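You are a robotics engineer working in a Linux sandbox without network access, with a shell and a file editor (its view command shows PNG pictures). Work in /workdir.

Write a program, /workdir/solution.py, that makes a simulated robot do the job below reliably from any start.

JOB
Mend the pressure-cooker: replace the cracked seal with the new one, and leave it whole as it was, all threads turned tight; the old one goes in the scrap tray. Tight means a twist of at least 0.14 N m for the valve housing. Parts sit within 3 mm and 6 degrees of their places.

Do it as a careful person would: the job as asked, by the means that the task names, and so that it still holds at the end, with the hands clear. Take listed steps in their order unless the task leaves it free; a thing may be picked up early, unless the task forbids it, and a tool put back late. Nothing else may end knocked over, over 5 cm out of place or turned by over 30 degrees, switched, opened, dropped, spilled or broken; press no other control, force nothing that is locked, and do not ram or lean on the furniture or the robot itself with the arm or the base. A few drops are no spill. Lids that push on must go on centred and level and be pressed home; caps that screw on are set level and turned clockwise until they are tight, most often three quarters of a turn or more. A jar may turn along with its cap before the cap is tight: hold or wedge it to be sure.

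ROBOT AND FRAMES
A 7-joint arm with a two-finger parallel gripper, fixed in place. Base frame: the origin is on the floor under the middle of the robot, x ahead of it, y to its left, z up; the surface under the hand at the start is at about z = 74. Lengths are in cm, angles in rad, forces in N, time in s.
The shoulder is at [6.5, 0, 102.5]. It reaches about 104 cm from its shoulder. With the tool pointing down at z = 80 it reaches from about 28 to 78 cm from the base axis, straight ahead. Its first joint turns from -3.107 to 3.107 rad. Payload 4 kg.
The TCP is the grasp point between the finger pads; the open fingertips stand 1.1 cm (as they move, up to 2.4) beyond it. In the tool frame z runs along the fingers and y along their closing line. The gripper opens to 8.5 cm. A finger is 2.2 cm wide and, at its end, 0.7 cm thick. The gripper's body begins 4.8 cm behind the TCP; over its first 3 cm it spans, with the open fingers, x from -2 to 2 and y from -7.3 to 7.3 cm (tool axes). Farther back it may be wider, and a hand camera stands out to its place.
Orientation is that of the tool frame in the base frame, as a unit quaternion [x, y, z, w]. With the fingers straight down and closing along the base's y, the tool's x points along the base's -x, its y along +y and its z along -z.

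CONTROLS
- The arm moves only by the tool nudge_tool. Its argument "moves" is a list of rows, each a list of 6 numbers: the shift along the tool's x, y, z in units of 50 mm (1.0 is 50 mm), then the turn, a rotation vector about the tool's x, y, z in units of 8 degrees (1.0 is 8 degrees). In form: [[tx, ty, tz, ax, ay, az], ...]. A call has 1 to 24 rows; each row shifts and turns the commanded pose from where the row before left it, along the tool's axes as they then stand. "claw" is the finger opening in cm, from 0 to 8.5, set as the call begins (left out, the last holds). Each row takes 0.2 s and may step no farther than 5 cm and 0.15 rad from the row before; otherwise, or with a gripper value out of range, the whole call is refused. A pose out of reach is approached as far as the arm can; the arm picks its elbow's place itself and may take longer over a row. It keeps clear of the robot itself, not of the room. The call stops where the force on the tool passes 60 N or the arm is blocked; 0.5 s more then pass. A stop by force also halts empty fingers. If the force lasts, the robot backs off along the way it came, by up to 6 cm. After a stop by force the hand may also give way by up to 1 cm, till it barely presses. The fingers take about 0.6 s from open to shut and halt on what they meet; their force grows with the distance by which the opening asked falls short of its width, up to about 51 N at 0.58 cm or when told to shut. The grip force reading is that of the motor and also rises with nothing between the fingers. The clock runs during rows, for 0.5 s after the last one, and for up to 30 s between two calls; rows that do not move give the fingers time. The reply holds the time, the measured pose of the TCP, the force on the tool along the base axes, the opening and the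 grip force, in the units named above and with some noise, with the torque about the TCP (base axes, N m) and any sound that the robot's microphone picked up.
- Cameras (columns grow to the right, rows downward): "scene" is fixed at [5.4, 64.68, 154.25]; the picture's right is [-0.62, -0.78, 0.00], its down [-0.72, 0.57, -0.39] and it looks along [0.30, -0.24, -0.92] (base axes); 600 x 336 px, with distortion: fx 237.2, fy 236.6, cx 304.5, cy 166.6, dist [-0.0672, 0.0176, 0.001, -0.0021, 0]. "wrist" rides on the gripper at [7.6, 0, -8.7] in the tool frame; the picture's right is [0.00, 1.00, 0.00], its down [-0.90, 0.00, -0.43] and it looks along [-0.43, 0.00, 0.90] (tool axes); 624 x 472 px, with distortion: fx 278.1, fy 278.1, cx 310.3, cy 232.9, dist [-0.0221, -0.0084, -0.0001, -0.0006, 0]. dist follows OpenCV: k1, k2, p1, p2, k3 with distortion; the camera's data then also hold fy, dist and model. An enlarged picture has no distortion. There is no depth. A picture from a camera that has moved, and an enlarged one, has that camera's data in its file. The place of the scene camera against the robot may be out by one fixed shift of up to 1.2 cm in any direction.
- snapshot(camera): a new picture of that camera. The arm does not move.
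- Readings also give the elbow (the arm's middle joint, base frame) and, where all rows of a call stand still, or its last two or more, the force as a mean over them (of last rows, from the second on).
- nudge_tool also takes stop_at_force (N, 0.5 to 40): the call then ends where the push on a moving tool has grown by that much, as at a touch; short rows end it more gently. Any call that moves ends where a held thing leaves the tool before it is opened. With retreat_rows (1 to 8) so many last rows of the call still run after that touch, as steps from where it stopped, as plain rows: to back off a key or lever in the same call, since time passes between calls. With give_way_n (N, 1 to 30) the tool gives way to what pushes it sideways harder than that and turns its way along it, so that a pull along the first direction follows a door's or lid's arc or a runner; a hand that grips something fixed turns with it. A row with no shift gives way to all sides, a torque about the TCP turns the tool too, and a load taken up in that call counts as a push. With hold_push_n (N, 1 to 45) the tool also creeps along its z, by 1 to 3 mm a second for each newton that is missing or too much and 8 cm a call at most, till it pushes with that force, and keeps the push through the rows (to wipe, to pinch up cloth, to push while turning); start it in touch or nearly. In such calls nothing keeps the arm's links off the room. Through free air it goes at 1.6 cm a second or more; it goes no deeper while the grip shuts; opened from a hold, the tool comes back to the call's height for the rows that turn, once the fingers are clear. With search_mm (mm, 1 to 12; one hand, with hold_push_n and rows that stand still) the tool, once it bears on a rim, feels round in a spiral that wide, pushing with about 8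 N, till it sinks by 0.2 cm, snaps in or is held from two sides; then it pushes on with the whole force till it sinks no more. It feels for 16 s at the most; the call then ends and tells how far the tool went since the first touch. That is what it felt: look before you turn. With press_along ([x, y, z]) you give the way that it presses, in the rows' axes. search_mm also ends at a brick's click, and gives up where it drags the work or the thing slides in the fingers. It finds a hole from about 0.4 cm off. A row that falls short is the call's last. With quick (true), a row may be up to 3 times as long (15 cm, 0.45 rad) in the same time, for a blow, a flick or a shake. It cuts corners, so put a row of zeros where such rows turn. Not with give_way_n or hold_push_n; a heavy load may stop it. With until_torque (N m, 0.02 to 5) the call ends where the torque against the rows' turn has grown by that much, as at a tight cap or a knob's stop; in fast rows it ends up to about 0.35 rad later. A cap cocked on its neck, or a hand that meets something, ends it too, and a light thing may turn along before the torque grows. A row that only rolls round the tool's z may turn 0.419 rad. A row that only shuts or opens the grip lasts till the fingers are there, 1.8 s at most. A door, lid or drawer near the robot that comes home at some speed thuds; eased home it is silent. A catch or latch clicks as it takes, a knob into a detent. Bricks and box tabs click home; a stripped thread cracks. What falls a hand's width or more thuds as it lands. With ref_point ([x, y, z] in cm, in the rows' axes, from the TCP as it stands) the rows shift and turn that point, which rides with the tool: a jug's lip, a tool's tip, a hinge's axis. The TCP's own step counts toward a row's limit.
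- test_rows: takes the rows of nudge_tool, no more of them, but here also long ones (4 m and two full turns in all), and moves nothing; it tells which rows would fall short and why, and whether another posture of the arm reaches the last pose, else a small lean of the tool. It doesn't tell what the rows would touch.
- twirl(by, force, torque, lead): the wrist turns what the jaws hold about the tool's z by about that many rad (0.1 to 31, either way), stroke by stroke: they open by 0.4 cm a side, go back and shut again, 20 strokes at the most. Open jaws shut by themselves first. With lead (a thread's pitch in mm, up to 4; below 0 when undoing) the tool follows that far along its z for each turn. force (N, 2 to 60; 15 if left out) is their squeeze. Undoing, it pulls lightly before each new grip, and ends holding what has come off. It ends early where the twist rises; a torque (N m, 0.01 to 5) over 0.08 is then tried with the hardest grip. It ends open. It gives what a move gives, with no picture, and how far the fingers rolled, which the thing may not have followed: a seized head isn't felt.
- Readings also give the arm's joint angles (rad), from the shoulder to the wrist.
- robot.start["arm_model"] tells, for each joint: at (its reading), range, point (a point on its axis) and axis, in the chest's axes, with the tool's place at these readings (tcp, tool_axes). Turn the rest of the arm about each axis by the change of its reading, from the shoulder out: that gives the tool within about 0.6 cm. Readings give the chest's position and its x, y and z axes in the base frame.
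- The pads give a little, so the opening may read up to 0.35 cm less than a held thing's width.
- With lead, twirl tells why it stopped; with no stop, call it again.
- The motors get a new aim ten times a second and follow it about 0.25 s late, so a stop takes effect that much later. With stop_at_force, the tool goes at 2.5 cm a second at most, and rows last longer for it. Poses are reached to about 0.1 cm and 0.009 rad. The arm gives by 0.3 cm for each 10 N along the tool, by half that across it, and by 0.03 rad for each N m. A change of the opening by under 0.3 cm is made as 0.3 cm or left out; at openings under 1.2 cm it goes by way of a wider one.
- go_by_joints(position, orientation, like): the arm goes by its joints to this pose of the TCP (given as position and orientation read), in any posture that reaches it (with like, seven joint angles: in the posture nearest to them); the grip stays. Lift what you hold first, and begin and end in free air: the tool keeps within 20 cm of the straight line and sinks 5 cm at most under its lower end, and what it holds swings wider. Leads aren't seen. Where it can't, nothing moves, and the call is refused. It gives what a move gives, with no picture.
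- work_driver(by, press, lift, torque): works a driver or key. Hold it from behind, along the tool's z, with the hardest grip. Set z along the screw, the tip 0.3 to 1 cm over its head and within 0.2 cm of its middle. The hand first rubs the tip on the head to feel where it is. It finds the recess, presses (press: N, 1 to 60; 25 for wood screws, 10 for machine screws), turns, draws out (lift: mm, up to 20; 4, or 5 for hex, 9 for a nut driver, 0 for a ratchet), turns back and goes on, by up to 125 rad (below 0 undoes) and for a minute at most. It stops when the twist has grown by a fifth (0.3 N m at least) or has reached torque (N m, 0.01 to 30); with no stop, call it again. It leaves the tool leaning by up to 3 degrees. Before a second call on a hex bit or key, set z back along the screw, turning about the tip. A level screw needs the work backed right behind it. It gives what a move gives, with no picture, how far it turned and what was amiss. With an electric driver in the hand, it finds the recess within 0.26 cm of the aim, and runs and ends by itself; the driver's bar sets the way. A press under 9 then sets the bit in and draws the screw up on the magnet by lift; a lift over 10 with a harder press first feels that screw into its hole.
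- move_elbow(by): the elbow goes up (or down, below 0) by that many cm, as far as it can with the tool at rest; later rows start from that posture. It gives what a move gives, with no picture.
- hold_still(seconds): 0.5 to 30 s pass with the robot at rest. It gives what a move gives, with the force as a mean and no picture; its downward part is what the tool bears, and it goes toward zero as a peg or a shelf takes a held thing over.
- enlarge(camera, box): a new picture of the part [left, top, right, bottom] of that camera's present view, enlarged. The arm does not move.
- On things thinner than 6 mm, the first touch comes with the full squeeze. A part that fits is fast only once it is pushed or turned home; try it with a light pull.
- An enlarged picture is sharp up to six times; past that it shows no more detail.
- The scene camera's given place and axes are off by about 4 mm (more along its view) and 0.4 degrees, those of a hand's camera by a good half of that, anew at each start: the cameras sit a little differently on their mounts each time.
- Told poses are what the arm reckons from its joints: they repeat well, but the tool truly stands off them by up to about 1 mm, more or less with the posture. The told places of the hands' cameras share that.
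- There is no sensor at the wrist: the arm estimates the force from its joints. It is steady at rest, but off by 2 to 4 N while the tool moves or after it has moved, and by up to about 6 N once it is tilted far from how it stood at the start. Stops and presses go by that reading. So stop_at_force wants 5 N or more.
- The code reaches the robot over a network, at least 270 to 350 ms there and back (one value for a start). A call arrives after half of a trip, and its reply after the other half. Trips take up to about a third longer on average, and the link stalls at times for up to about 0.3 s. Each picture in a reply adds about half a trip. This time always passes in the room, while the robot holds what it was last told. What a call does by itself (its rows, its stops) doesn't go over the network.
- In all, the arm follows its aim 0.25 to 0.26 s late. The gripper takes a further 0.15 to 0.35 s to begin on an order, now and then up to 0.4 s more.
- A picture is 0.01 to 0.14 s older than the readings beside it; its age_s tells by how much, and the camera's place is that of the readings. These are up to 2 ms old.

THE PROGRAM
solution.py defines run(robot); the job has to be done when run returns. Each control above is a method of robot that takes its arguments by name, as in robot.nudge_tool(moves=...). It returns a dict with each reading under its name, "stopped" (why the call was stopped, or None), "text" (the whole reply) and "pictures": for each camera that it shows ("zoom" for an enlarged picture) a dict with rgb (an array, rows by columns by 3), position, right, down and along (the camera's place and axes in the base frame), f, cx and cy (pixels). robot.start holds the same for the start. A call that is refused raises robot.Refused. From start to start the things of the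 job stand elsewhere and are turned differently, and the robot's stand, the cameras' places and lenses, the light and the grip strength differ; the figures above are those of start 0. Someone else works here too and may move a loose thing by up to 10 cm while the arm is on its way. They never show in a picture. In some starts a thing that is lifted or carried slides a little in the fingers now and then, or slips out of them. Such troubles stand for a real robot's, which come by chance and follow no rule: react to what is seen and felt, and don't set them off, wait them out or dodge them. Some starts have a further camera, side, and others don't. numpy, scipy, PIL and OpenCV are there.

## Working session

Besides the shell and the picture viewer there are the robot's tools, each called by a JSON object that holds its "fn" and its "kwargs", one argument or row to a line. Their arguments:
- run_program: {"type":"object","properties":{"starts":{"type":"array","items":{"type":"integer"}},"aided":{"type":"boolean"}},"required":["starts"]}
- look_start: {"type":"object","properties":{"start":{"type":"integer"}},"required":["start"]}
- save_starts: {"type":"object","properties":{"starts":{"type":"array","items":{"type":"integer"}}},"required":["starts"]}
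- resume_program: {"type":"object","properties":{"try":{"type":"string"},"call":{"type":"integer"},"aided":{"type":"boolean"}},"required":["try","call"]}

Start 0 reads:
clock: 0.0
position: [4.49, 37.36, 107.25]
orientation: [0.0, 1.0, -0.001, 0.0]
wrist_force: [0.0, 0.0, 0.0]
ft_torque: [-0.02, -0.01, 0.0]
finger_gap: 8.51
grasp_force: 0.0
joint angles: [1.6, 0.157, -0.009, 1.602, 0.002, 1.386, 1.531]
elbow: [6.31, 6.59, 144.0]
chest position: [0.02, -0.01, 102.47]
chest axes: [[1.0, 0.0002, 0.0], [-0.0002, 1.0, 0.0], [0.0, 0.0, 1.0]]
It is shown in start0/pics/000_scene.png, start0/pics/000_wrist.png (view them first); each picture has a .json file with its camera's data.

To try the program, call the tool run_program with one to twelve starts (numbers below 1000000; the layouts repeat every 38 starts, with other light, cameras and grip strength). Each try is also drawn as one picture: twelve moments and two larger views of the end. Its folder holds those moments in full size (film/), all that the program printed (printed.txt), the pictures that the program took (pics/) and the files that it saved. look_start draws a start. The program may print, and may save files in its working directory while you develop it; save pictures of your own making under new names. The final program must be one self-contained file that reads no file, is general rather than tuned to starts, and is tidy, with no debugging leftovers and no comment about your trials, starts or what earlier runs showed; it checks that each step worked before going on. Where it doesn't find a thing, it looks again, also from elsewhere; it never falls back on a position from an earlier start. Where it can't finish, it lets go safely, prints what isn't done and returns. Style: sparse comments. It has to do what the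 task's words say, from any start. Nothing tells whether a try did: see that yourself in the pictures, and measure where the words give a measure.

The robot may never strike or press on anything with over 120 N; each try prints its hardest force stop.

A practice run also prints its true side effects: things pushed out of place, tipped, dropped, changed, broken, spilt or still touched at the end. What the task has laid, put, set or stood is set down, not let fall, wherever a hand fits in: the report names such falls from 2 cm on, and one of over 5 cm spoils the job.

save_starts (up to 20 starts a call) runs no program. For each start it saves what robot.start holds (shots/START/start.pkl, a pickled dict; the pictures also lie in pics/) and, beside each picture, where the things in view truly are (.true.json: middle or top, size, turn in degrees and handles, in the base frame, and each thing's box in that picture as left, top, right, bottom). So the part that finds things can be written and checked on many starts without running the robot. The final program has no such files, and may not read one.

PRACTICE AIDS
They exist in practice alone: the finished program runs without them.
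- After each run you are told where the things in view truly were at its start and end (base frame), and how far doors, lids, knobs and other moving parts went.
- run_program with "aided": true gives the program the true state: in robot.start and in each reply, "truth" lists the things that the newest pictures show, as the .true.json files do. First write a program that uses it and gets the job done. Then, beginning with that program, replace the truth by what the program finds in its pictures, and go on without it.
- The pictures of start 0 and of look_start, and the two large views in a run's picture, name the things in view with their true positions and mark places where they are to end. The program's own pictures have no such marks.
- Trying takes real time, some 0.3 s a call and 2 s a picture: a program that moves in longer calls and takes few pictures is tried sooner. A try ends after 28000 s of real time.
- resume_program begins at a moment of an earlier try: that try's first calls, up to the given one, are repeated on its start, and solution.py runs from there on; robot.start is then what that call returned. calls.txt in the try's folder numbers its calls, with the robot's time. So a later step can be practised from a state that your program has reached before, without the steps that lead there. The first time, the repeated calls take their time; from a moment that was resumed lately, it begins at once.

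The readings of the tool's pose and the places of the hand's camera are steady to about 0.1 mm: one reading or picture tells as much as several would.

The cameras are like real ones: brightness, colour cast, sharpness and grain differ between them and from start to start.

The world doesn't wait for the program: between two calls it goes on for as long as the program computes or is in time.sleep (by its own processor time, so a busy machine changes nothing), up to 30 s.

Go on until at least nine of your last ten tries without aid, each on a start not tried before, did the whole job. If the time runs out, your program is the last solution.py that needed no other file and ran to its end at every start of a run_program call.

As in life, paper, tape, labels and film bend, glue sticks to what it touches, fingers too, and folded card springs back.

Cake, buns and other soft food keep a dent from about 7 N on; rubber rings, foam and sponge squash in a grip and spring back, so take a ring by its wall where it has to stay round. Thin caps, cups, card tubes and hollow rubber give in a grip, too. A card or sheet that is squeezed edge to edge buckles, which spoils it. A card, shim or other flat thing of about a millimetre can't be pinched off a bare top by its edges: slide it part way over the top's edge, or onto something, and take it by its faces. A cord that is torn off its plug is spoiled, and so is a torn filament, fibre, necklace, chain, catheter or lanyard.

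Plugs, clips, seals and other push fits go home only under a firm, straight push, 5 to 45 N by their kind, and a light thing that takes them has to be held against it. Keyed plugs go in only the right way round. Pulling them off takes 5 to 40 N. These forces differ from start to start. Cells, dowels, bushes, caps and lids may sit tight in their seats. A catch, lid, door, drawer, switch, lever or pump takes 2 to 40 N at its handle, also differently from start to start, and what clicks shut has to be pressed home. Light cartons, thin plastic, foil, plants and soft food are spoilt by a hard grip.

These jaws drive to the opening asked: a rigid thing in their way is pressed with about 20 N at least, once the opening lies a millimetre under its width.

```bash
cd /workdir; ls -laR . | head -50; cat start0/pics/*.json; nproc; python3 --version; python3 -c "import cv2, scipy, numpy; print(cv2.__version__, scipy.__version__, numpy.__version__)"
```

```text
.:
total 16
drwxr-xr-x  4 agent agent 4096 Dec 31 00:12 .
drwxr-xr-x 22 root  root  4096 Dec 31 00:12 ..
drwxr-xr-x  2 agent agent 4096 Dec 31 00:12 pics
drwxr-xr-x  3 agent agent 4096 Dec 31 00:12 start0

./pics:
total 8
drwxr-xr-x 2 agent agent 4096 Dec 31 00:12 .
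drwxr-xr-x 4 agent agent 4096 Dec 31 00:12 ..

./start0:
total 12
drwxr-xr-x 3 agent agent 4096 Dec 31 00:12 .
drwxr-xr-x 4 agent agent 4096 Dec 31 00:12 ..
drwxr-xr-x 2 agent agent 4096 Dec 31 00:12 pics

./start0/pics:
total 704
drwxr-xr-x 2 agent agent   4096 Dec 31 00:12 .
drwxr-xr-x 3 agent agent   4096 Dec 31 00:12 ..
-rw-r--r-- 1 agent agent    272 Jan  1  1970 000_scene.json
-rw-r--r-- 1 agent agent 305313 Jan  1  1970 000_scene.png
-rw-r--r-- 1 agent agent    276 Jan  1  1970 000_wrist.json
-rw-r--r-- 1 agent agent 394843 Jan  1  1970 000_wrist.png
{"position": [5.4, 64.68, 154.25], "right": [-0.6228, -0.7824, 0.0], "down": [-0.722, 0.5747, -0.3853], "along": [0.3014, -0.2399, -0.9228], "f": 237.2, "cx": 304.5, "cy": 166.6, "fy": 236.6, "dist": [-0.0672, 0.0176, 0.001, -0.0021, 0], "model": "radial", "age_s": 0.068}{"position": [-3.09, 37.33, 116.06], "right": [-0.0003, 1.0, -0.0021], "down": [0.9021, 0.0012, 0.4315], "along": [0.4315, -0.0018, -0.9021], "f": 278.1, "cx": 310.3, "cy": 232.9, "fy": 278.1, "dist": [-0.0221, -0.0084, -0.0001, -0.0006, 0], "model": "radial", "age_s": 0.022}2
Python 3.13.15
4.12.0 1.16.1 2.3.5
```

View /workdir/start0/pics/000_scene.png

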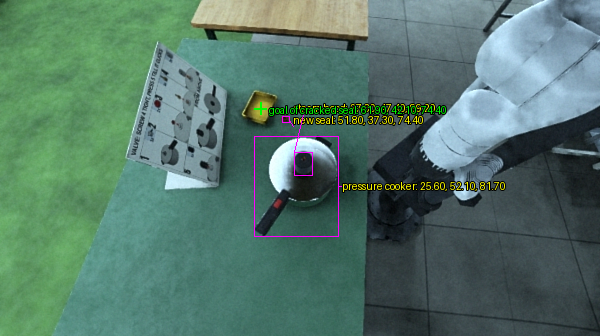

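View /workdir/start0/pics/000_wrist.png

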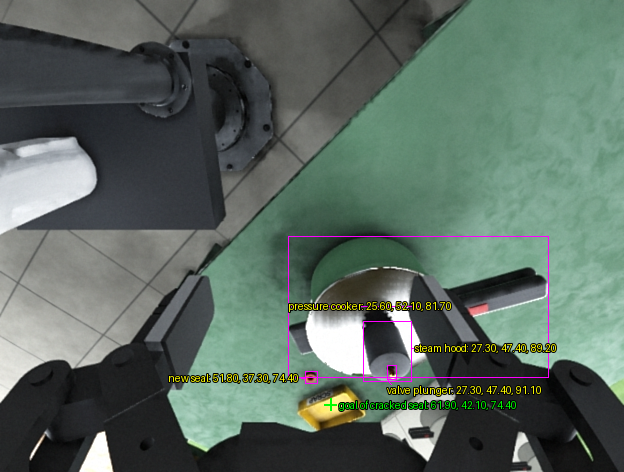

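{"fn": "save_starts", "kwargs": {
  "starts": [0,1,2,3,4,5,6,7,8,9,10,11,12,13,14,15,16,17,18,19]
}}

```text
shots/0: start.pkl, pics/000_scene.true.json, pics/000_wrist.true.json
shots/1: start.pkl, pics/000_scene.true.json, pics/000_wrist.true.json
shots/2: start.pkl, pics/000_scene.true.json, pics/000_wrist.true.json
shots/3: start.pkl, pics/000_scene.true.json, pics/000_wrist.true.json
shots/4: start.pkl, pics/000_scene.true.json, pics/000_wrist.true.json, pics/000_side.true.json
shots/5: start.pkl, pics/000_scene.true.json, pics/000_wrist.true.json
shots/6: start.pkl, pics/000_scene.true.json, pics/000_wrist.true.json, pics/000_side.true.json
shots/7: start.pkl, pics/000_scene.true.json, pics/000_wrist.true.json
shots/8: start.pkl, pics/000_scene.true.json, pics/000_wrist.true.json, pics/000_side.true.json
shots/9: start.pkl, pics/000_scene.true.json, pics/000_wrist.true.json
shots/10: start.pkl, pics/000_scene.true.json, pics/000_wrist.true.json
shots/11: start.pkl, pics/000_scene.true.json, pics/000_wrist.true.json
shots/12: start.pkl, pics/000_scene.true.json, pics/000_wrist.true.json, pics/000_side.true.json
shots/13: start.pkl, pics/000_scene.true.json, pics/000_wrist.true.json
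shots/14: start.pkl, pics/000_scene.true.json, pics/000_wrist.true.json
shots/15: start.pkl, pics/000_scene.true.json, pics/000_wrist.true.json
shots/16: start.pkl, pics/000_scene.true.json, pics/000_wrist.true.json
shots/17: start.pkl, pics/000_scene.true.json, pics/000_wrist.true.json
shots/18: start.pkl, pics/000_scene.true.json, pics/000_wrist.true.json
shots/19: start.pkl, pics/000_scene.true.json, pics/000_wrist.true.json
```

```bash
cd /workdir; ls -R shots/4; cat shots/0/pics/000_scene.true.json; echo; cat shots/0/pics/000_wrist.true.json; echo; python3 -c "
import pickle, numpy as np
d=pickle.load(open('shots/4/start.pkl','rb'))
def show(d,ind=0):
    for k,v in d.items():
        if isinstance(v,dict): print(' '*ind+k+':'); show(v,ind+2)
        elif isinstance(v,np.ndarray): print(' '*ind+k, v.shape if v.size>20 else v)
        else: print(' '*ind+k, repr(v))
show(d)
"
```

```text
shots/4:
pics
start.pkl

shots/4/pics:
000_scene.json
000_scene.png
000_scene.true.json
000_side.json
000_side.png
000_side.true.json
000_wrist.json
000_wrist.png
000_wrist.true.json
{"time_s": 0.0, "things": [{"name": "pressure cooker", "centre": [25.6, 52.1, 81.7], "size": [37.0, 21.4, 15.5], "yaw": 109.0, "tilt": 0, "foot_top_z": [74.0, 89.5], "box": [254, 136, 338, 236]}, {"name": "new seal", "centre": [51.8, 37.3, 74.4], "size": [2.6, 2.5, 0.9], "yaw": 127.0, "tilt": 0, "foot_top_z": [74.0, 74.9], "box": [282, 116, 289, 122]}, {"name": "valve plunger", "centre": [27.3, 47.4, 91.1], "size": [2.2, 2.2, 4.1], "yaw": 109.0, "tilt": 0, "foot_top_z": [89.0, 93.1]}, {"name": "steam hood", "centre": [27.3, 47.4, 89.2], "size": [5.4, 5.2, 5.3], "yaw": 109.0, "tilt": 0, "foot_top_z": [86.5, 91.8], "box": [294, 152, 312, 175]}, {"name": "cooker scrap", "top": [61.9, 42.1, 74.4], "size":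 [12.4, 9.4], "yaw": -57.0}]}
{"time_s": 0.0, "things": [{"name": "pressure cooker", "centre": [25.6, 52.1, 81.7], "size": [37.0, 21.4, 15.5], "yaw": 109.0, "tilt": 0, "foot_top_z": [74.0, 89.5], "box": [288, 236, 548, 377]}, {"name": "new seal", "centre": [51.8, 37.3, 74.4], "size": [2.6, 2.5, 0.9], "yaw": 127.0, "tilt": 0, "foot_top_z": [74.0, 74.9], "box": [305, 371, 317, 383]}, {"name": "valve plunger", "centre": [27.3, 47.4, 91.1], "size": [2.2, 2.2, 4.1], "yaw": 109.0, "tilt": 0, "foot_top_z": [89.0, 93.1], "box": [387, 365, 396, 379]}, {"name": "steam hood", "centre": [27.3, 47.4, 89.2], "size": [5.4, 5.2, 5.3], "yaw": 109.0, "tilt": 0, "foot_top_z": [86.5, 91.8], "box": [363, 321, 411, 381]}, {"name": "cooker scrap", "top": [61.9, 42.1, 74.4], "size": [12.4, 9.4], "yaw": -57.0}]}
stopped None
text 'clock: 0.0\nposition: [23.54, 34.69, 114.98]\norientation: [0.0, 1.0, 0.001, 0.001]\nwrist_force: [0.0, 0.0, 0.0]\nft_torque: [-0.01, 0.0, 0.0]\nfinger_gap: 8.5\ngrasp_force: 0.0\njoint angles: [1.127, 0.176, 0.035, 1.33, -0.005, 1.634, 2.049]\nelbow: [9.71, 6.5, 143.9]\nchest position: [-0.01, -0.01, 102.48]\nchest axes: [[1.0, 0.0002, 0.0], [-0.0002, 1.0, 0.0], [0.0, 0.0, 1.0]]'
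clock 0.0
position [23.54, 34.69, 114.98]
orientation [0.0, 1.0, 0.001, 0.001]
wrist_force [0.0, 0.0, 0.0]
ft_torque [-0.01, 0.0, 0.0]
finger_gap 8.5
grasp_force 0.0
joint angles [1.127, 0.176, 0.035, 1.33, -0.005, 1.634, 2.049]
elbow [9.71, 6.5, 143.9]
chest position [-0.01, -0.01, 102.48]
chest axes [[1.0, 0.0002, 0.0], [-0.0002, 1.0, 0.0], [0.0, 0.0, 1.0]]
pictures:
  scene:
    position [ 39.92  50.08 154.15]
    right [0.6543 0.7563 0.    ]
    down [ 0.7534 -0.6518 -0.0863]
    along [-0.0652  0.0564 -0.9963]
    f 244.8
    cx 304.5
    cy 166.6
    fy 244.2
    dist [-0.0672  0.0176  0.001  -0.0021  0.    ]
    model 'radial'
    age_s 0.092
    rgb (336, 600, 3)
  wrist:
    position [ 15.99  34.75 123.76]
    right [-0.0012  1.      0.003 ]
    down [ 9.021e-01 -2.000e-04  4.316e-01]
    along [ 0.4316  0.0032 -0.9021]
    f 278.1
    cx 310.3
    cy 232.9
    fy 278.1
    dist [-0.0221 -0.0084 -0.0001 -0.0006  0.    ]
    model 'radial'
    age_s 0.076
    rgb (472, 624, 3)
  side:
    position [ 19.47 135.01 203.76]
    right [-0.9927 -0.1202  0.    ]
    down [-0.1021  0.843  -0.5281]
    along [ 0.0635 -0.5242 -0.8492]
    f 425.0
    cx 289.3
    cy 158.0
    fy 424.4
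    dist [ 0.0127 -0.0006 -0.0004  0.0003  0.    ]
    model 'radial'
    age_s 0.1
    rgb (312, 560, 3)
arm_model:
  at [1.12678, 0.17663, 0.03526, 1.32924, -0.00611, 1.63345, 2.04867]
  range [[-3.05433, 3.05433], [-2.19911, 2.19911], [-3.05433, 3.05433], [0.03491, 2.53073], [-3.05433, 3.05433], [-2.04204, 2.04204], [-3.05433, 3.05433]]
  point [[6.0, 0.0, -12.84], [6.49, -0.23, 0.0], [8.65, 2.83, 20.71], [9.67, 6.47, 41.42], [18.68, 25.23, 42.77], [23.53, 34.62, 43.45], [23.54, 34.66, 26.71]]
  axis [[0.0, 0.0, 1.0], [-0.903, 0.4296, 0.0], [-0.0755, -0.1587, -0.9844], [-0.8875, 0.4607, -0.0062], [-0.4594, -0.8859, -0.0649], [-0.8877, 0.4603, -0.0002], [-0.0012, -0.0019, 1.0]]
  slides [False, False, False, False, False, False, False]
  tcp [23.55, 34.68, 12.5]
  tool_axes [[-1.0, 0.0005, -0.0012], [0.0005, 1.0, 0.0019], [0.0012, 0.0019, -1.0]]
```

{"fn": "save_starts", "kwargs": {
  "starts": [20,21,22,23,24,25,26,27,28,29,30,31,32,33,34,35,36,37]
}}

```text
shots/20: start.pkl, pics/000_scene.true.json, pics/000_wrist.true.json, pics/000_side.true.json
shots/21: start.pkl, pics/000_scene.true.json, pics/000_wrist.true.json, pics/000_side.true.json
shots/22: start.pkl, pics/000_scene.true.json, pics/000_wrist.true.json, pics/000_side.true.json
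shots/23: start.pkl, pics/000_scene.true.json, pics/000_wrist.true.json
shots/24: start.pkl, pics/000_scene.true.json, pics/000_wrist.true.json
shots/25: start.pkl, pics/000_scene.true.json, pics/000_wrist.true.json, pics/000_side.true.json
shots/26: start.pkl, pics/000_scene.true.json, pics/000_wrist.true.json, pics/000_side.true.json
shots/27: start.pkl, pics/000_scene.true.json, pics/000_wrist.true.json, pics/000_side.true.json
shots/28: start.pkl, pics/000_scene.true.json, pics/000_wrist.true.json
shots/29: start.pkl, pics/000_scene.true.json, pics/000_wrist.true.json, pics/000_side.true.json
shots/30: start.pkl, pics/000_scene.true.json, pics/000_wrist.true.json, pics/000_side.true.json
shots/31: start.pkl, pics/000_scene.true.json, pics/000_wrist.true.json
shots/32: start.pkl, pics/000_scene.true.json, pics/000_wrist.true.json, pics/000_side.true.json
shots/33: start.pkl, pics/000_scene.true.json, pics/000_wrist.true.json, pics/000_side.true.json
shots/34: start.pkl, pics/000_scene.true.json, pics/000_wrist.true.json, pics/000_side.true.json
shots/35: start.pkl, pics/000_scene.true.json, pics/000_wrist.true.json, pics/000_side.true.json
shots/36: start.pkl, pics/000_scene.true.json, pics/000_wrist.true.json, pics/000_side.true.json
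shots/37: start.pkl, pics/000_scene.true.json, pics/000_wrist.true.json, pics/000_side.true.json
```

```bash
cd /workdir; mkdir -p dev; cat > dev/summ.py <<'E'
import pickle, json, glob, numpy as np, cv2
ims=[]
for s in range(38):
    d=pickle.load(open(f'shots/{s}/start.pkl','rb'))
    th={}
    for f in glob.glob(f'shots/{s}/pics/*.true.json'):
        for t in json.load(open(f))['things']: th[t['name']]=t
    print(s, d['position'], d['orientation'], list(d['pictures']), np.round(d['pictures']['scene']['position']))
    for n,t in th.items(): print('    ',n,t.get('centre',t.get('top')),t['size'],t['yaw'],t.get('foot_top_z'))
    im=d['pictures']['scene']['rgb'].copy()
    cv2.putText(im,str(s),(5,25),0,1,(255,255,0),2)
    ims.append(im)
for k in range(0,38,12):
    sub=ims[k:k+12]
    while len(sub)<12: sub.append(np.zeros_like(ims[0]))
    m=np.vstack([np.hstack(sub[i:i+3]) for i in range(0,12,3)])
    cv2.imwrite(f'dev/scenes{k}.png',m[:,:,::-1])
E
python3 dev/summ.py
```

```text
0 [4.49, 37.36, 107.25] [0.0, 1.0, -0.001, 0.0] ['scene', 'wrist'] [  5.  65. 154.]
     pressure cooker [25.6, 52.1, 81.7] [37.0, 21.4, 15.5] 109.0 [74.0, 89.5]
     new seal [51.8, 37.3, 74.4] [2.6, 2.5, 0.9] 127.0 [74.0, 74.9]
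     valve plunger [27.3, 47.4, 91.1] [2.2, 2.2, 4.1] 109.0 [89.0, 93.1]
     steam hood [27.3, 47.4, 89.2] [5.4, 5.2, 5.3] 109.0 [86.5, 91.8]
     cooker scrap [61.9, 42.1, 74.4] [12.4, 9.4] -57.0 None
1 [13.23, 42.89, 106.88] [0.0, 1.0, 0.0, 0.001] ['scene', 'wrist'] [ 40.  65. 154.]
     pressure cooker [43.0, 59.3, 81.7] [37.0, 21.4, 15.5] 131.0 [74.0, 89.5]
     new seal [41.0, 37.0, 74.4] [2.6, 2.5, 0.9] -92.0 [74.0, 74.9]
     valve plunger [46.3, 55.5, 91.1] [2.2, 2.2, 4.1] 131.0 [89.0, 93.1]
     steam hood [46.3, 55.5, 89.2] [5.4, 5.2, 5.3] 131.0 [86.5, 91.8]
     cooker scrap [62.4, 32.3, 74.4] [12.4, 9.4] -61.0 None
2 [46.41, -28.26, 106.81] [-0.002, 1.0, -0.001, 0.001] ['scene', 'wrist'] [ 23. -50. 154.]
     pressure cooker [31.7, -64.6, 81.7] [37.0, 21.4, 15.5] -30.0 [74.0, 89.5]
     new seal [4.5, -57.8, 74.4] [2.6, 2.5, 0.9] 94.0 [74.0, 74.9]
     steam hood [27.4, -62.1, 89.2] [5.4, 5.2, 5.3] -30.0 [86.5, 91.8]
     cooker scrap [-1.4, -80.8, 74.4] [12.4, 9.4] -152.0 None
3 [21.24, 31.01, 111.61] [0.0, 1.0, 0.0, 0.0] ['scene', 'wrist'] [ 40.  50. 154.]
     pressure cooker [30.3, 63.1, 81.7] [37.0, 21.4, 15.5] 116.0 [74.0, 89.5]
     new seal [54.9, 29.3, 74.4] [2.6, 2.5, 0.9] 6.0 [74.0, 74.9]
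     valve plunger [32.5, 58.6, 91.1] [2.2, 2.2, 4.1] 116.0 [89.0, 93.1]
     steam hood [32.5, 58.6, 89.2] [5.4, 5.2, 5.3] 116.0 [86.5, 91.8]
     cooker scrap [59.0, 40.4, 74.4] [12.4, 9.4] -34.0 None
4 [23.54, 34.69, 114.98] [0.0, 1.0, 0.001, 0.001] ['scene', 'wrist', 'side'] [ 40.  50. 154.]
     pressure cooker [24.3, 66.1, 81.7] [37.0, 21.4, 15.5] 134.0 [74.0, 89.5]
     new seal [35.9, 39.2, 74.4] [2.6, 2.5, 0.9] -43.0 [74.0, 74.9]
     valve plunger [27.8, 62.5, 91.1] [2.2, 2.2, 4.1] 134.0 [89.0, 93.1]
     steam hood [27.8, 62.5, 89.2] [5.4, 5.2, 5.3] 134.0 [86.5, 91.8]
     cooker scrap [54.8, 48.8, 74.4] [12.4, 9.4] 70.0 None
5 [38.07, 25.72, 115.74] [0.0, 1.0, 0.0, 0.0] ['scene', 'wrist'] [ 22.  50. 154.]
     pressure cooker [27.1, 64.5, 81.7] [37.0, 21.4, 15.5] 128.0 [74.0, 89.5]
     new seal [51.2, 43.8, 74.4] [2.6, 2.5, 0.9] 66.0 [74.0, 74.9]
     valve plunger [30.2, 60.6, 91.1] [2.2, 2.2, 4.1] 128.0 [89.0, 93.1]
     steam hood [30.2, 60.6, 89.2] [5.4, 5.2, 5.3] 128.0 [86.5, 91.8]
     cooker scrap [66.0, 36.3, 74.4] [12.4, 9.4] 82.0 None
6 [10.02, 36.24, 114.8] [0.0, 1.0, -0.001, -0.001] ['scene', 'wrist', 'side'] [ 22.  65. 154.]
     pressure cooker [20.5, 61.5, 81.7] [37.0, 21.4, 15.5] 102.0 [74.0, 89.5]
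     new seal [55.4, 36.1, 74.4] [2.6, 2.5, 0.9] -88.0 [74.0, 74.9]
     valve plunger [21.5, 56.6, 91.1] [2.2, 2.2, 4.1] 102.0 [89.0, 93.1]
     steam hood [21.5, 56.6, 89.2] [5.4, 5.2, 5.3] 102.0 [86.5, 91.8]
     cooker scrap [60.1, 49.0, 74.4] [12.4, 9.4] 178.0 None
7 [40.51, -21.7, 113.2] [0.0, 1.0, 0.001, 0.001] ['scene', 'wrist'] [  6. -65. 154.]
     pressure cooker [53.0, -47.7, 81.7] [37.0, 21.4, 15.5] 24.0 [74.0, 89.5]
     new seal [21.2, -55.6, 74.4] [2.6, 2.5, 0.9] -169.0 [74.0, 74.9]
     valve plunger [48.5, -49.7, 91.1] [2.2, 2.2, 4.1] 24.0 [89.0, 93.1]
     steam hood [48.5, -49.7, 89.2] [5.4, 5.2, 5.3] 24.0 [86.5, 91.8]
     cooker scrap [24.8, -71.9, 74.4] [12.4, 9.4] -48.0 None
8 [18.21, 42.25, 108.4] [0.001, 1.0, 0.002, 0.0] ['scene', 'wrist', 'side'] [ 40.  65. 154.]
     pressure cooker [33.3, 61.2, 81.7] [37.0, 21.4, 15.5] 75.0 [74.0, 89.5]
     new seal [52.6, 40.2, 74.4] [2.6, 2.5, 0.9] 38.0 [74.0, 74.9]
     steam hood [32.0, 56.4, 89.2] [5.4, 5.2, 5.3] 75.0 [86.5, 91.8]
     cooker scrap [72.6, 54.2, 74.4] [12.4, 9.4] -34.0 None
9 [5.27, 37.29, 108.92] [0.0, 1.0, 0.0, 0.0] ['scene', 'wrist'] [ 40.  50. 154.]
     pressure cooker [18.7, 61.1, 81.7] [37.0, 21.4, 15.5] 138.0 [74.0, 89.5]
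     new seal [35.2, 38.6, 74.4] [2.6, 2.5, 0.9] 169.0 [74.0, 74.9]
     valve plunger [22.5, 57.7, 91.1] [2.2, 2.2, 4.1] 138.0 [89.0, 93.1]
     steam hood [22.5, 57.7, 89.2] [5.4, 5.2, 5.3] 138.0 [86.5, 91.8]
     cooker scrap [54.0, 51.6, 74.4] [12.4, 9.4] -74.0 None
10 [45.85, -10.87, 112.21] [-0.001, 1.0, 0.001, 0.0] ['scene', 'wrist'] [  6. -65. 154.]
     pressure cooker [47.9, -45.8, 81.7] [37.0, 21.4, 15.5] -10.0 [74.0, 89.5]
     new seal [24.1, -59.4, 74.4] [2.6, 2.5, 0.9] 22.0 [74.0, 74.9]
     valve plunger [43.0, -45.0, 91.1] [2.2, 2.2, 4.1] -10.0 [89.0, 93.1]
     steam hood [43.0, -45.0, 89.2] [5.4, 5.2, 5.3] -10.0 [86.5, 91.8]
     cooker scrap [27.6, -72.6, 74.4] [12.4, 9.4] -135.0 None
11 [43.19, 15.74, 116.83] [0.0, 1.0, 0.001, 0.001] ['scene', 'wrist'] [  6.  65. 154.]
     pressure cooker [34.7, 49.8, 81.7] [37.0, 21.4, 15.5] 76.0 [74.0, 89.5]
     new seal [53.2, 37.0, 74.4] [2.6, 2.5, 0.9] 32.0 [74.0, 74.9]
     valve plunger [33.5, 44.9, 91.1] [2.2, 2.2, 4.1] 76.0 [89.0, 93.1]
     steam hood [33.5, 44.9, 89.2] [5.4, 5.2, 5.3] 76.0 [86.5, 91.8]
     cooker scrap [68.6, 40.2, 74.4] [12.4, 9.4] -58.0 None
12 [-6.16, 37.12, 112.26] [-0.001, 1.0, 0.0, -0.001] ['scene', 'wrist', 'side'] [ 39.  50. 154.]
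     pressure cooker [25.8, 65.5, 81.7] [37.0, 21.4, 15.5] 119.0 [74.0, 89.5]
     new seal [45.8, 41.3, 74.4] [2.6, 2.5, 0.9] 83.0 [74.0, 74.9]
     steam hood [28.3, 61.1, 89.2] [5.4, 5.2, 5.3] 119.0 [86.5, 91.8]
     cooker scrap [62.1, 50.0, 74.4] [12.4, 9.4] -28.0 None
13 [15.57, 34.22, 110.29] [0.0, 1.0, 0.0, 0.0] ['scene', 'wrist'] [ 39.  65. 138.]
     pressure cooker [22.0, 64.1, 81.7] [37.0, 21.4, 15.5] 94.0 [74.0, 89.5]
     new seal [37.0, 38.2, 74.4] [2.6, 2.5, 0.9] -179.0 [74.0, 74.9]
     valve plunger [22.3, 59.1, 91.1] [2.2, 2.2, 4.1] 94.0 [89.0, 93.1]
     steam hood [22.3, 59.1, 89.2] [5.4, 5.2, 5.3] 94.0 [86.5, 91.8]
     cooker scrap [47.7, 46.1, 74.4] [12.4, 9.4] -45.0 None
14 [33.48, 26.47, 108.5] [0.0, 1.0, 0.0, 0.0] ['scene', 'wrist'] [ 40.  65. 154.]
     pressure cooker [42.3, 63.3, 81.7] [37.0, 21.4, 15.5] 49.0 [74.0, 89.5]
     new seal [51.1, 33.4, 74.4] [2.6, 2.5, 0.9] -31.0 [74.0, 74.9]
     valve plunger [39.0, 59.6, 91.1] [2.2, 2.2, 4.1] 49.0 [89.0, 93.1]
     steam hood [39.0, 59.6, 89.2] [5.4, 5.2, 5.3] 49.0 [86.5, 91.8]
     cooker scrap [61.5, 44.6, 74.4] [12.4, 9.4] -19.0 None
15 [28.41, 24.62, 113.69] [0.001, 1.0, 0.001, 0.0] ['scene', 'wrist'] [  5.  64. 154.]
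     pressure cooker [42.5, 58.2, 81.7] [37.0, 21.4, 15.5] 69.0 [74.0, 89.5]
     new seal [68.1, 35.8, 74.4] [2.6, 2.5, 0.9] -128.0 [74.0, 74.9]
     valve plunger [40.7, 53.5, 91.1] [2.2, 2.2, 4.1] 69.0 [89.0, 93.1]
     steam hood [40.7, 53.5, 89.2] [5.4, 5.2, 5.3] 69.0 [86.5, 91.8]
     cooker scrap [75.4, 47.8, 74.4] [12.4, 9.4] -35.0 None
16 [35.99, 10.98, 114.41] [0.0, 1.0, 0.0, 0.001] ['scene', 'wrist'] [  6.  50. 138.]
     pressure cooker [33.7, 56.7, 81.7] [37.0, 21.4, 15.5] 82.0 [74.0, 89.5]
     new seal [52.8, 30.5, 74.4] [2.6, 2.5, 0.9] 171.0 [74.0, 74.9]
     steam hood [33.1, 51.8, 89.2] [5.4, 5.2, 5.3] 82.0 [86.5, 91.8]
     cooker scrap [64.2, 42.1, 74.4] [12.4, 9.4] -134.0 None
17 [26.46, 26.72, 115.35] [0.0, 1.0, 0.0, 0.0] ['scene', 'wrist'] [ 22.  50. 138.]
     pressure cooker [39.3, 56.8, 81.7] [37.0, 21.4, 15.5] 116.0 [74.0, 89.5]
     new seal [58.0, 29.0, 74.4] [2.6, 2.5, 0.9] 83.0 [74.0, 74.9]
     valve plunger [41.4, 52.3, 91.1] [2.2, 2.2, 4.1] 116.0 [89.0, 93.1]
     steam hood [41.4, 52.3, 89.2] [5.4, 5.2, 5.3] 116.0 [86.5, 91.8]
     cooker scrap [67.5, 33.5, 74.4] [12.4, 9.4] -30.0 None
18 [0.76, -37.61, 115.27] [0.0, 1.0, 0.001, 0.0] ['scene', 'wrist'] [ 40. -65. 138.]
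     pressure cooker [55.7, -42.9, 81.7] [37.0, 21.4, 15.5] 56.0 [74.0, 89.5]
     new seal [29.2, -60.0, 74.4] [2.6, 2.5, 0.9] 60.0 [74.0, 74.9]
     steam hood [53.0, -47.0, 89.2] [5.4, 5.2, 5.3] 56.0 [86.5, 91.8]
     cooker scrap [35.9, -71.1, 74.4] [12.4, 9.4] 110.0 None
19 [48.68, 20.19, 112.03] [0.0, 1.0, 0.0, 0.0] ['scene', 'wrist'] [ 22.  64. 154.]
     pressure cooker [43.1, 50.5, 81.7] [37.0, 21.4, 15.5] 130.0 [74.0, 89.5]
     new seal [52.6, 25.5, 74.4] [2.6, 2.5, 0.9] -107.0 [74.0, 74.9]
     valve plunger [46.3, 46.7, 91.1] [2.2, 2.2, 4.1] 130.0 [89.0, 93.1]
     steam hood [46.3, 46.7, 89.2] [5.4, 5.2, 5.3] 130.0 [86.5, 91.8]
     cooker scrap [73.4, 35.2, 74.4] [12.4, 9.4] -79.0 None
20 [26.46, 26.73, 114.7] [0.0, 1.0, 0.0, 0.0] ['scene', 'wrist', 'side'] [  5.  64. 154.]
     pressure cooker [35.4, 59.3, 81.7] [37.0, 21.4, 15.5] 138.0 [74.0, 89.5]
     new seal [62.1, 38.4, 74.4] [2.6, 2.5, 0.9] -120.0 [74.0, 74.9]
     valve plunger [39.1, 55.9, 91.1] [2.2, 2.2, 4.1] 138.0 [89.0, 93.1]
     steam hood [39.1, 55.9, 89.2] [5.4, 5.2, 5.3] 138.0 [86.5, 91.8]
     cooker scrap [69.4, 48.6, 74.4] [12.4, 9.4] 132.0 None
21 [1.75, 37.54, 106.26] [0.0, 1.0, 0.0, 0.0] ['scene', 'wrist', 'side'] [ 40.  50. 154.]
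     pressure cooker [28.6, 68.5, 81.7] [37.0, 21.4, 15.5] 84.0 [74.0, 89.5]
     new seal [43.9, 37.1, 74.4] [2.6, 2.5, 0.9] 169.0 [74.0, 74.9]
     steam hood [28.1, 63.6, 89.2] [5.4, 5.2, 5.3] 84.0 [86.5, 91.8]
     cooker scrap [60.6, 57.8, 74.4] [12.4, 9.4] -16.0 None
22 [15.68, 34.21, 113.87] [0.0, 1.0, 0.0, 0.0] ['scene', 'wrist', 'side'] [ 40.  65. 154.]
     pressure cooker [30.9, 66.1, 81.7] [37.0, 21.4, 15.5] 62.0 [74.0, 89.5]
     new seal [40.0, 43.1, 74.4] [2.6, 2.5, 0.9] -172.0 [74.0, 74.9]
     valve plunger [28.6, 61.6, 91.1] [2.2, 2.2, 4.1] 62.0 [89.0, 93.1]
     steam hood [28.6, 61.6, 89.2] [5.4, 5.2, 5.3] 62.0 [86.5, 91.8]
     cooker scrap [62.0, 56.3, 74.4] [12.4, 9.4] -25.0 None
23 [13.26, 40.85, 108.41] [0.0, 1.0, 0.0, 0.0] ['scene', 'wrist'] [ 40. -49. 155.]
     pressure cooker [25.4, 69.3, 81.7] [37.0, 21.4, 15.5] 88.0 [74.0, 89.5]
     new seal [52.9, 43.2, 74.4] [2.6, 2.5, 0.9] 110.0 [74.0, 74.9]
     valve plunger [25.2, 64.3, 91.1] [2.2, 2.2, 4.1] 88.0 [89.0, 93.1]
     steam hood [25.2, 64.3, 89.2] [5.4, 5.2, 5.3] 88.0 [86.5, 91.8]
     cooker scrap [54.2, 54.9, 74.4] [12.4, 9.4] -42.0 None
24 [48.32, 24.98, 109.1] [-0.001, 1.0, 0.0, 0.0] ['scene', 'wrist'] [ 22.  50. 154.]
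     pressure cooker [36.9, 53.4, 81.7] [37.0, 21.4, 15.5] 64.0 [74.0, 89.5]
     new seal [49.3, 37.8, 74.4] [2.6, 2.5, 0.9] 179.0 [74.0, 74.9]
     valve plunger [34.7, 48.9, 91.1] [2.2, 2.2, 4.1] 64.0 [89.0, 93.1]
     steam hood [34.7, 48.9, 89.2] [5.4, 5.2, 5.3] 64.0 [86.5, 91.8]
     cooker scrap [61.2, 40.1, 74.4] [12.4, 9.4] -54.0 None
     scrap tray [61.2, 40.1, 75.3] [13.0, 10.0, 2.6] -54.0 [74.0, 76.6]
25 [26.4, 26.76, 114.14] [0.001, 1.0, -0.001, 0.0] ['scene', 'wrist', 'side'] [  5.  50. 154.]
     pressure cooker [32.5, 66.4, 81.7] [37.0, 21.4, 15.5] 64.0 [74.0, 89.5]
     new seal [52.8, 41.7, 74.4] [2.6, 2.5, 0.9] -158.0 [74.0, 74.9]
     valve plunger [30.3, 61.9, 91.1] [2.2, 2.2, 4.1] 64.0 [89.0, 93.1]
     steam hood [30.3, 61.9, 89.2] [5.4, 5.2, 5.3] 64.0 [86.5, 91.8]
     cooker scrap [61.9, 54.9, 74.4] [12.4, 9.4] -65.0 None
26 [26.2, 27.0, 112.95] [0.001, 1.0, 0.0, 0.0] ['scene', 'wrist', 'side'] [ 40. -49. 139.]
     pressure cooker [68.2, 16.0, 81.7] [37.0, 21.4, 15.5] -12.0 [74.0, 89.5]
     new seal [62.3, -11.6, 74.4] [2.6, 2.5, 0.9] -28.0 [74.0, 74.9]
     valve plunger [63.3, 17.0, 91.1] [2.2, 2.2, 4.1] -12.0 [89.0, 93.1]
     steam hood [63.3, 17.0, 89.2] [5.4, 5.2, 5.3] -12.0 [86.5, 91.8]
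     cooker scrap [78.0, -15.5, 74.4] [12.4, 9.4] -66.0 None
27 [45.77, 4.3, 110.65] [0.0, 1.0, 0.0, 0.001] ['scene', 'wrist', 'side'] [ 22.  64. 155.]
     pressure cooker [66.1, -19.6, 81.7] [37.0, 21.4, 15.5] -84.0 [74.0, 89.5]
     new seal [73.7, 14.2, 74.4] [2.6, 2.5, 0.9] 57.0 [74.0, 74.9]
     steam hood [65.6, -14.6, 89.2] [5.4, 5.2, 5.3] -84.0 [86.5, 91.8]
     cooker scrap [60.6, 13.5, 74.4] [12.4, 9.4] 98.0 None
     leaflet [40.6, -2.8, 87.3] [42.0, 19.3, 26.5] 94.0 [74.0, 100.5]
     scrap tray [60.6, 13.5, 75.3] [13.0, 10.0, 2.6] 98.0 [74.0, 76.6]
28 [-1.81, 37.59, 112.65] [0.0, 1.0, 0.001, 0.0] ['scene', 'wrist'] [  5.  65. 154.]
     pressure cooker [33.6, 57.2, 81.7] [37.0, 21.4, 15.5] 110.0 [74.0, 89.5]
     new seal [48.8, 36.7, 74.4] [2.6, 2.5, 0.9] -83.0 [74.0, 74.9]
     valve plunger [35.3, 52.5, 91.1] [2.2, 2.2, 4.1] 110.0 [89.0, 93.1]
     steam hood [35.3, 52.5, 89.2] [5.4, 5.2, 5.3] 110.0 [86.5, 91.8]
     cooker scrap [64.5, 33.7, 74.4] [12.4, 9.4] -60.0 None
29 [39.79, -23.02, 111.99] [0.003, 1.0, 0.0, 0.001] ['scene', 'wrist', 'side'] [ 23. -65. 139.]
     pressure cooker [68.9, -15.4, 81.7] [37.0, 21.4, 15.5] 7.0 [74.0, 89.5]
     new seal [49.8, -43.4, 74.4] [2.6, 2.5, 0.9] 122.0 [74.0, 74.9]
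     valve plunger [64.0, -16.1, 91.1] [2.2, 2.2, 4.1] 7.0 [89.0, 93.1]
     steam hood [64.0, -16.1, 89.2] [5.4, 5.2, 5.3] 7.0 [86.5, 91.8]
     cooker scrap [60.0, -48.7, 74.4] [12.4, 9.4] -135.0 None
30 [16.97, 33.58, 116.02] [-0.001, 1.0, 0.0, 0.0] ['scene', 'wrist', 'side'] [ 40.  64. 138.]
     pressure cooker [24.3, 67.6, 81.7] [37.0, 21.4, 15.5] 110.0 [74.0, 89.5]
     new seal [36.6, 43.7, 74.4] [2.6, 2.5, 0.9] -113.0 [74.0, 74.9]
     valve plunger [26.0, 62.9, 91.1] [2.2, 2.2, 4.1] 110.0 [89.0, 93.1]
     steam hood [26.0, 62.9, 89.2] [5.4, 5.2, 5.3] 110.0 [86.5, 91.8]
     cooker scrap [51.1, 49.1, 74.4] [12.4, 9.4] -11.0 None
31 [45.01, 9.53, 107.12] [0.0, 1.0, 0.0, 0.001] ['scene', 'wrist'] [  6.  50. 154.]
     pressure cooker [33.8, 62.0, 81.7] [37.0, 21.4, 15.5] 63.0 [74.0, 89.5]
     new seal [50.5, 49.7, 74.4] [2.6, 2.5, 0.9] 172.0 [74.0, 74.9]
     steam hood [31.5, 57.5, 89.2] [5.4, 5.2, 5.3] 63.0 [86.5, 91.8]
     cooker scrap [71.0, 49.2, 74.4] [12.4, 9.4] -33.0 None
32 [1.56, 44.15, 107.69] [0.0, 1.0, 0.0, 0.0] ['scene', 'wrist', 'side'] [ 40.  50. 154.]
     pressure cooker [29.2, 67.2, 81.7] [37.0, 21.4, 15.5] 120.0 [74.0, 89.5]
     new seal [38.5, 39.6, 74.4] [2.6, 2.5, 0.9] 156.0 [74.0, 74.9]
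     steam hood [31.7, 62.9, 89.2] [5.4, 5.2, 5.3] 120.0 [86.5, 91.8]
     cooker scrap [51.3, 42.4, 74.4] [12.4, 9.4] -50.0 None
33 [31.19, -33.81, 107.27] [0.0, 1.0, 0.0, 0.0] ['scene', 'wrist', 'side'] [ 40. -65. 154.]
     pressure cooker [56.1, -36.7, 81.7] [37.0, 21.4, 15.5] 5.0 [74.0, 89.5]
     new seal [19.6, -57.6, 74.4] [2.6, 2.5, 0.9] 150.0 [74.0, 74.9]
     valve plunger [51.2, -37.1, 91.1] [2.2, 2.2, 4.1] 5.0 [89.0, 93.1]
     steam hood [51.2, -37.1, 89.2] [5.4, 5.2, 5.3] 5.0 [86.5, 91.8]
     cooker scrap [35.3, -61.8, 74.4] [12.4, 9.4] -93.0 None
     scrap tray [35.3, -61.8, 75.3] [13.0, 10.0, 2.6] -93.0 [74.0, 76.6]
34 [11.64, -35.7, 111.79] [-0.001, 1.0, 0.0, 0.0] ['scene', 'wrist', 'side'] [  6. -50. 138.]
     pressure cooker [44.5, -45.2, 81.7] [37.0, 21.4, 15.5] 39.0 [74.0, 89.5]
     new seal [15.7, -67.5, 74.4] [2.6, 2.5, 0.9] 121.0 [74.0, 74.9]
     valve plunger [40.6, -48.3, 91.1] [2.2, 2.2, 4.1] 39.0 [89.0, 93.1]
     steam hood [40.6, -48.3, 89.2] [5.4, 5.2, 5.3] 39.0 [86.5, 91.8]
     cooker scrap [25.1, -63.9, 74.4] [12.4, 9.4] 137.0 None
35 [45.59, 6.2, 111.92] [0.0, 1.0, -0.001, 0.001] ['scene', 'wrist', 'side'] [  5.  65. 154.]
     pressure cooker [38.8, 59.0, 81.7] [37.0, 21.4, 15.5] 113.0 [74.0, 89.5]
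     new seal [54.6, 27.1, 74.4] [2.6, 2.5, 0.9] -167.0 [74.0, 74.9]
     steam hood [40.7, 54.4, 89.2] [5.4, 5.2, 5.3] 113.0 [86.5, 91.8]
     cooker scrap [62.9, 37.3, 74.4] [12.4, 9.4] -48.0 None
36 [33.92, 30.94, 108.43] [0.0, 1.0, -0.001, -0.001] ['scene', 'wrist', 'side'] [ 22. -49. 139.]
     pressure cooker [58.6, 42.3, 81.7] [37.0, 21.4, 15.5] 46.0 [74.0, 89.5]
     new seal [59.8, 1.7, 74.4] [2.6, 2.5, 0.9] -103.0 [74.0, 74.9]
     valve plunger [55.1, 38.7, 91.1] [2.2, 2.2, 4.1] 46.0 [89.0, 93.1]
     steam hood [55.1, 38.7, 89.2] [5.4, 5.2, 5.3] 46.0 [86.5, 91.8]
     cooker scrap [73.9, 3.2, 74.4] [12.4, 9.4] 17.0 None
37 [43.2, -15.66, 107.4] [0.001, 1.0, 0.0, 0.0] ['scene', 'wrist', 'side'] [ 40. -49. 139.]
     pressure cooker [69.6, 12.8, 81.7] [37.0, 21.4, 15.5] 76.0 [74.0, 89.5]
     new seal [70.4, -14.1, 74.4] [2.6, 2.5, 0.9] 72.0 [74.0, 74.9]
     steam hood [68.4, 8.0, 89.2] [5.4, 5.2, 5.3] 76.0 [86.5, 91.8]
     cooker scrap [66.1, -27.6, 74.4] [12.4, 9.4] 15.0 None
     scrap tray [66.1, -27.6, 75.3] [13.0, 10.0, 2.6] 15.0 [74.0, 76.6]
```

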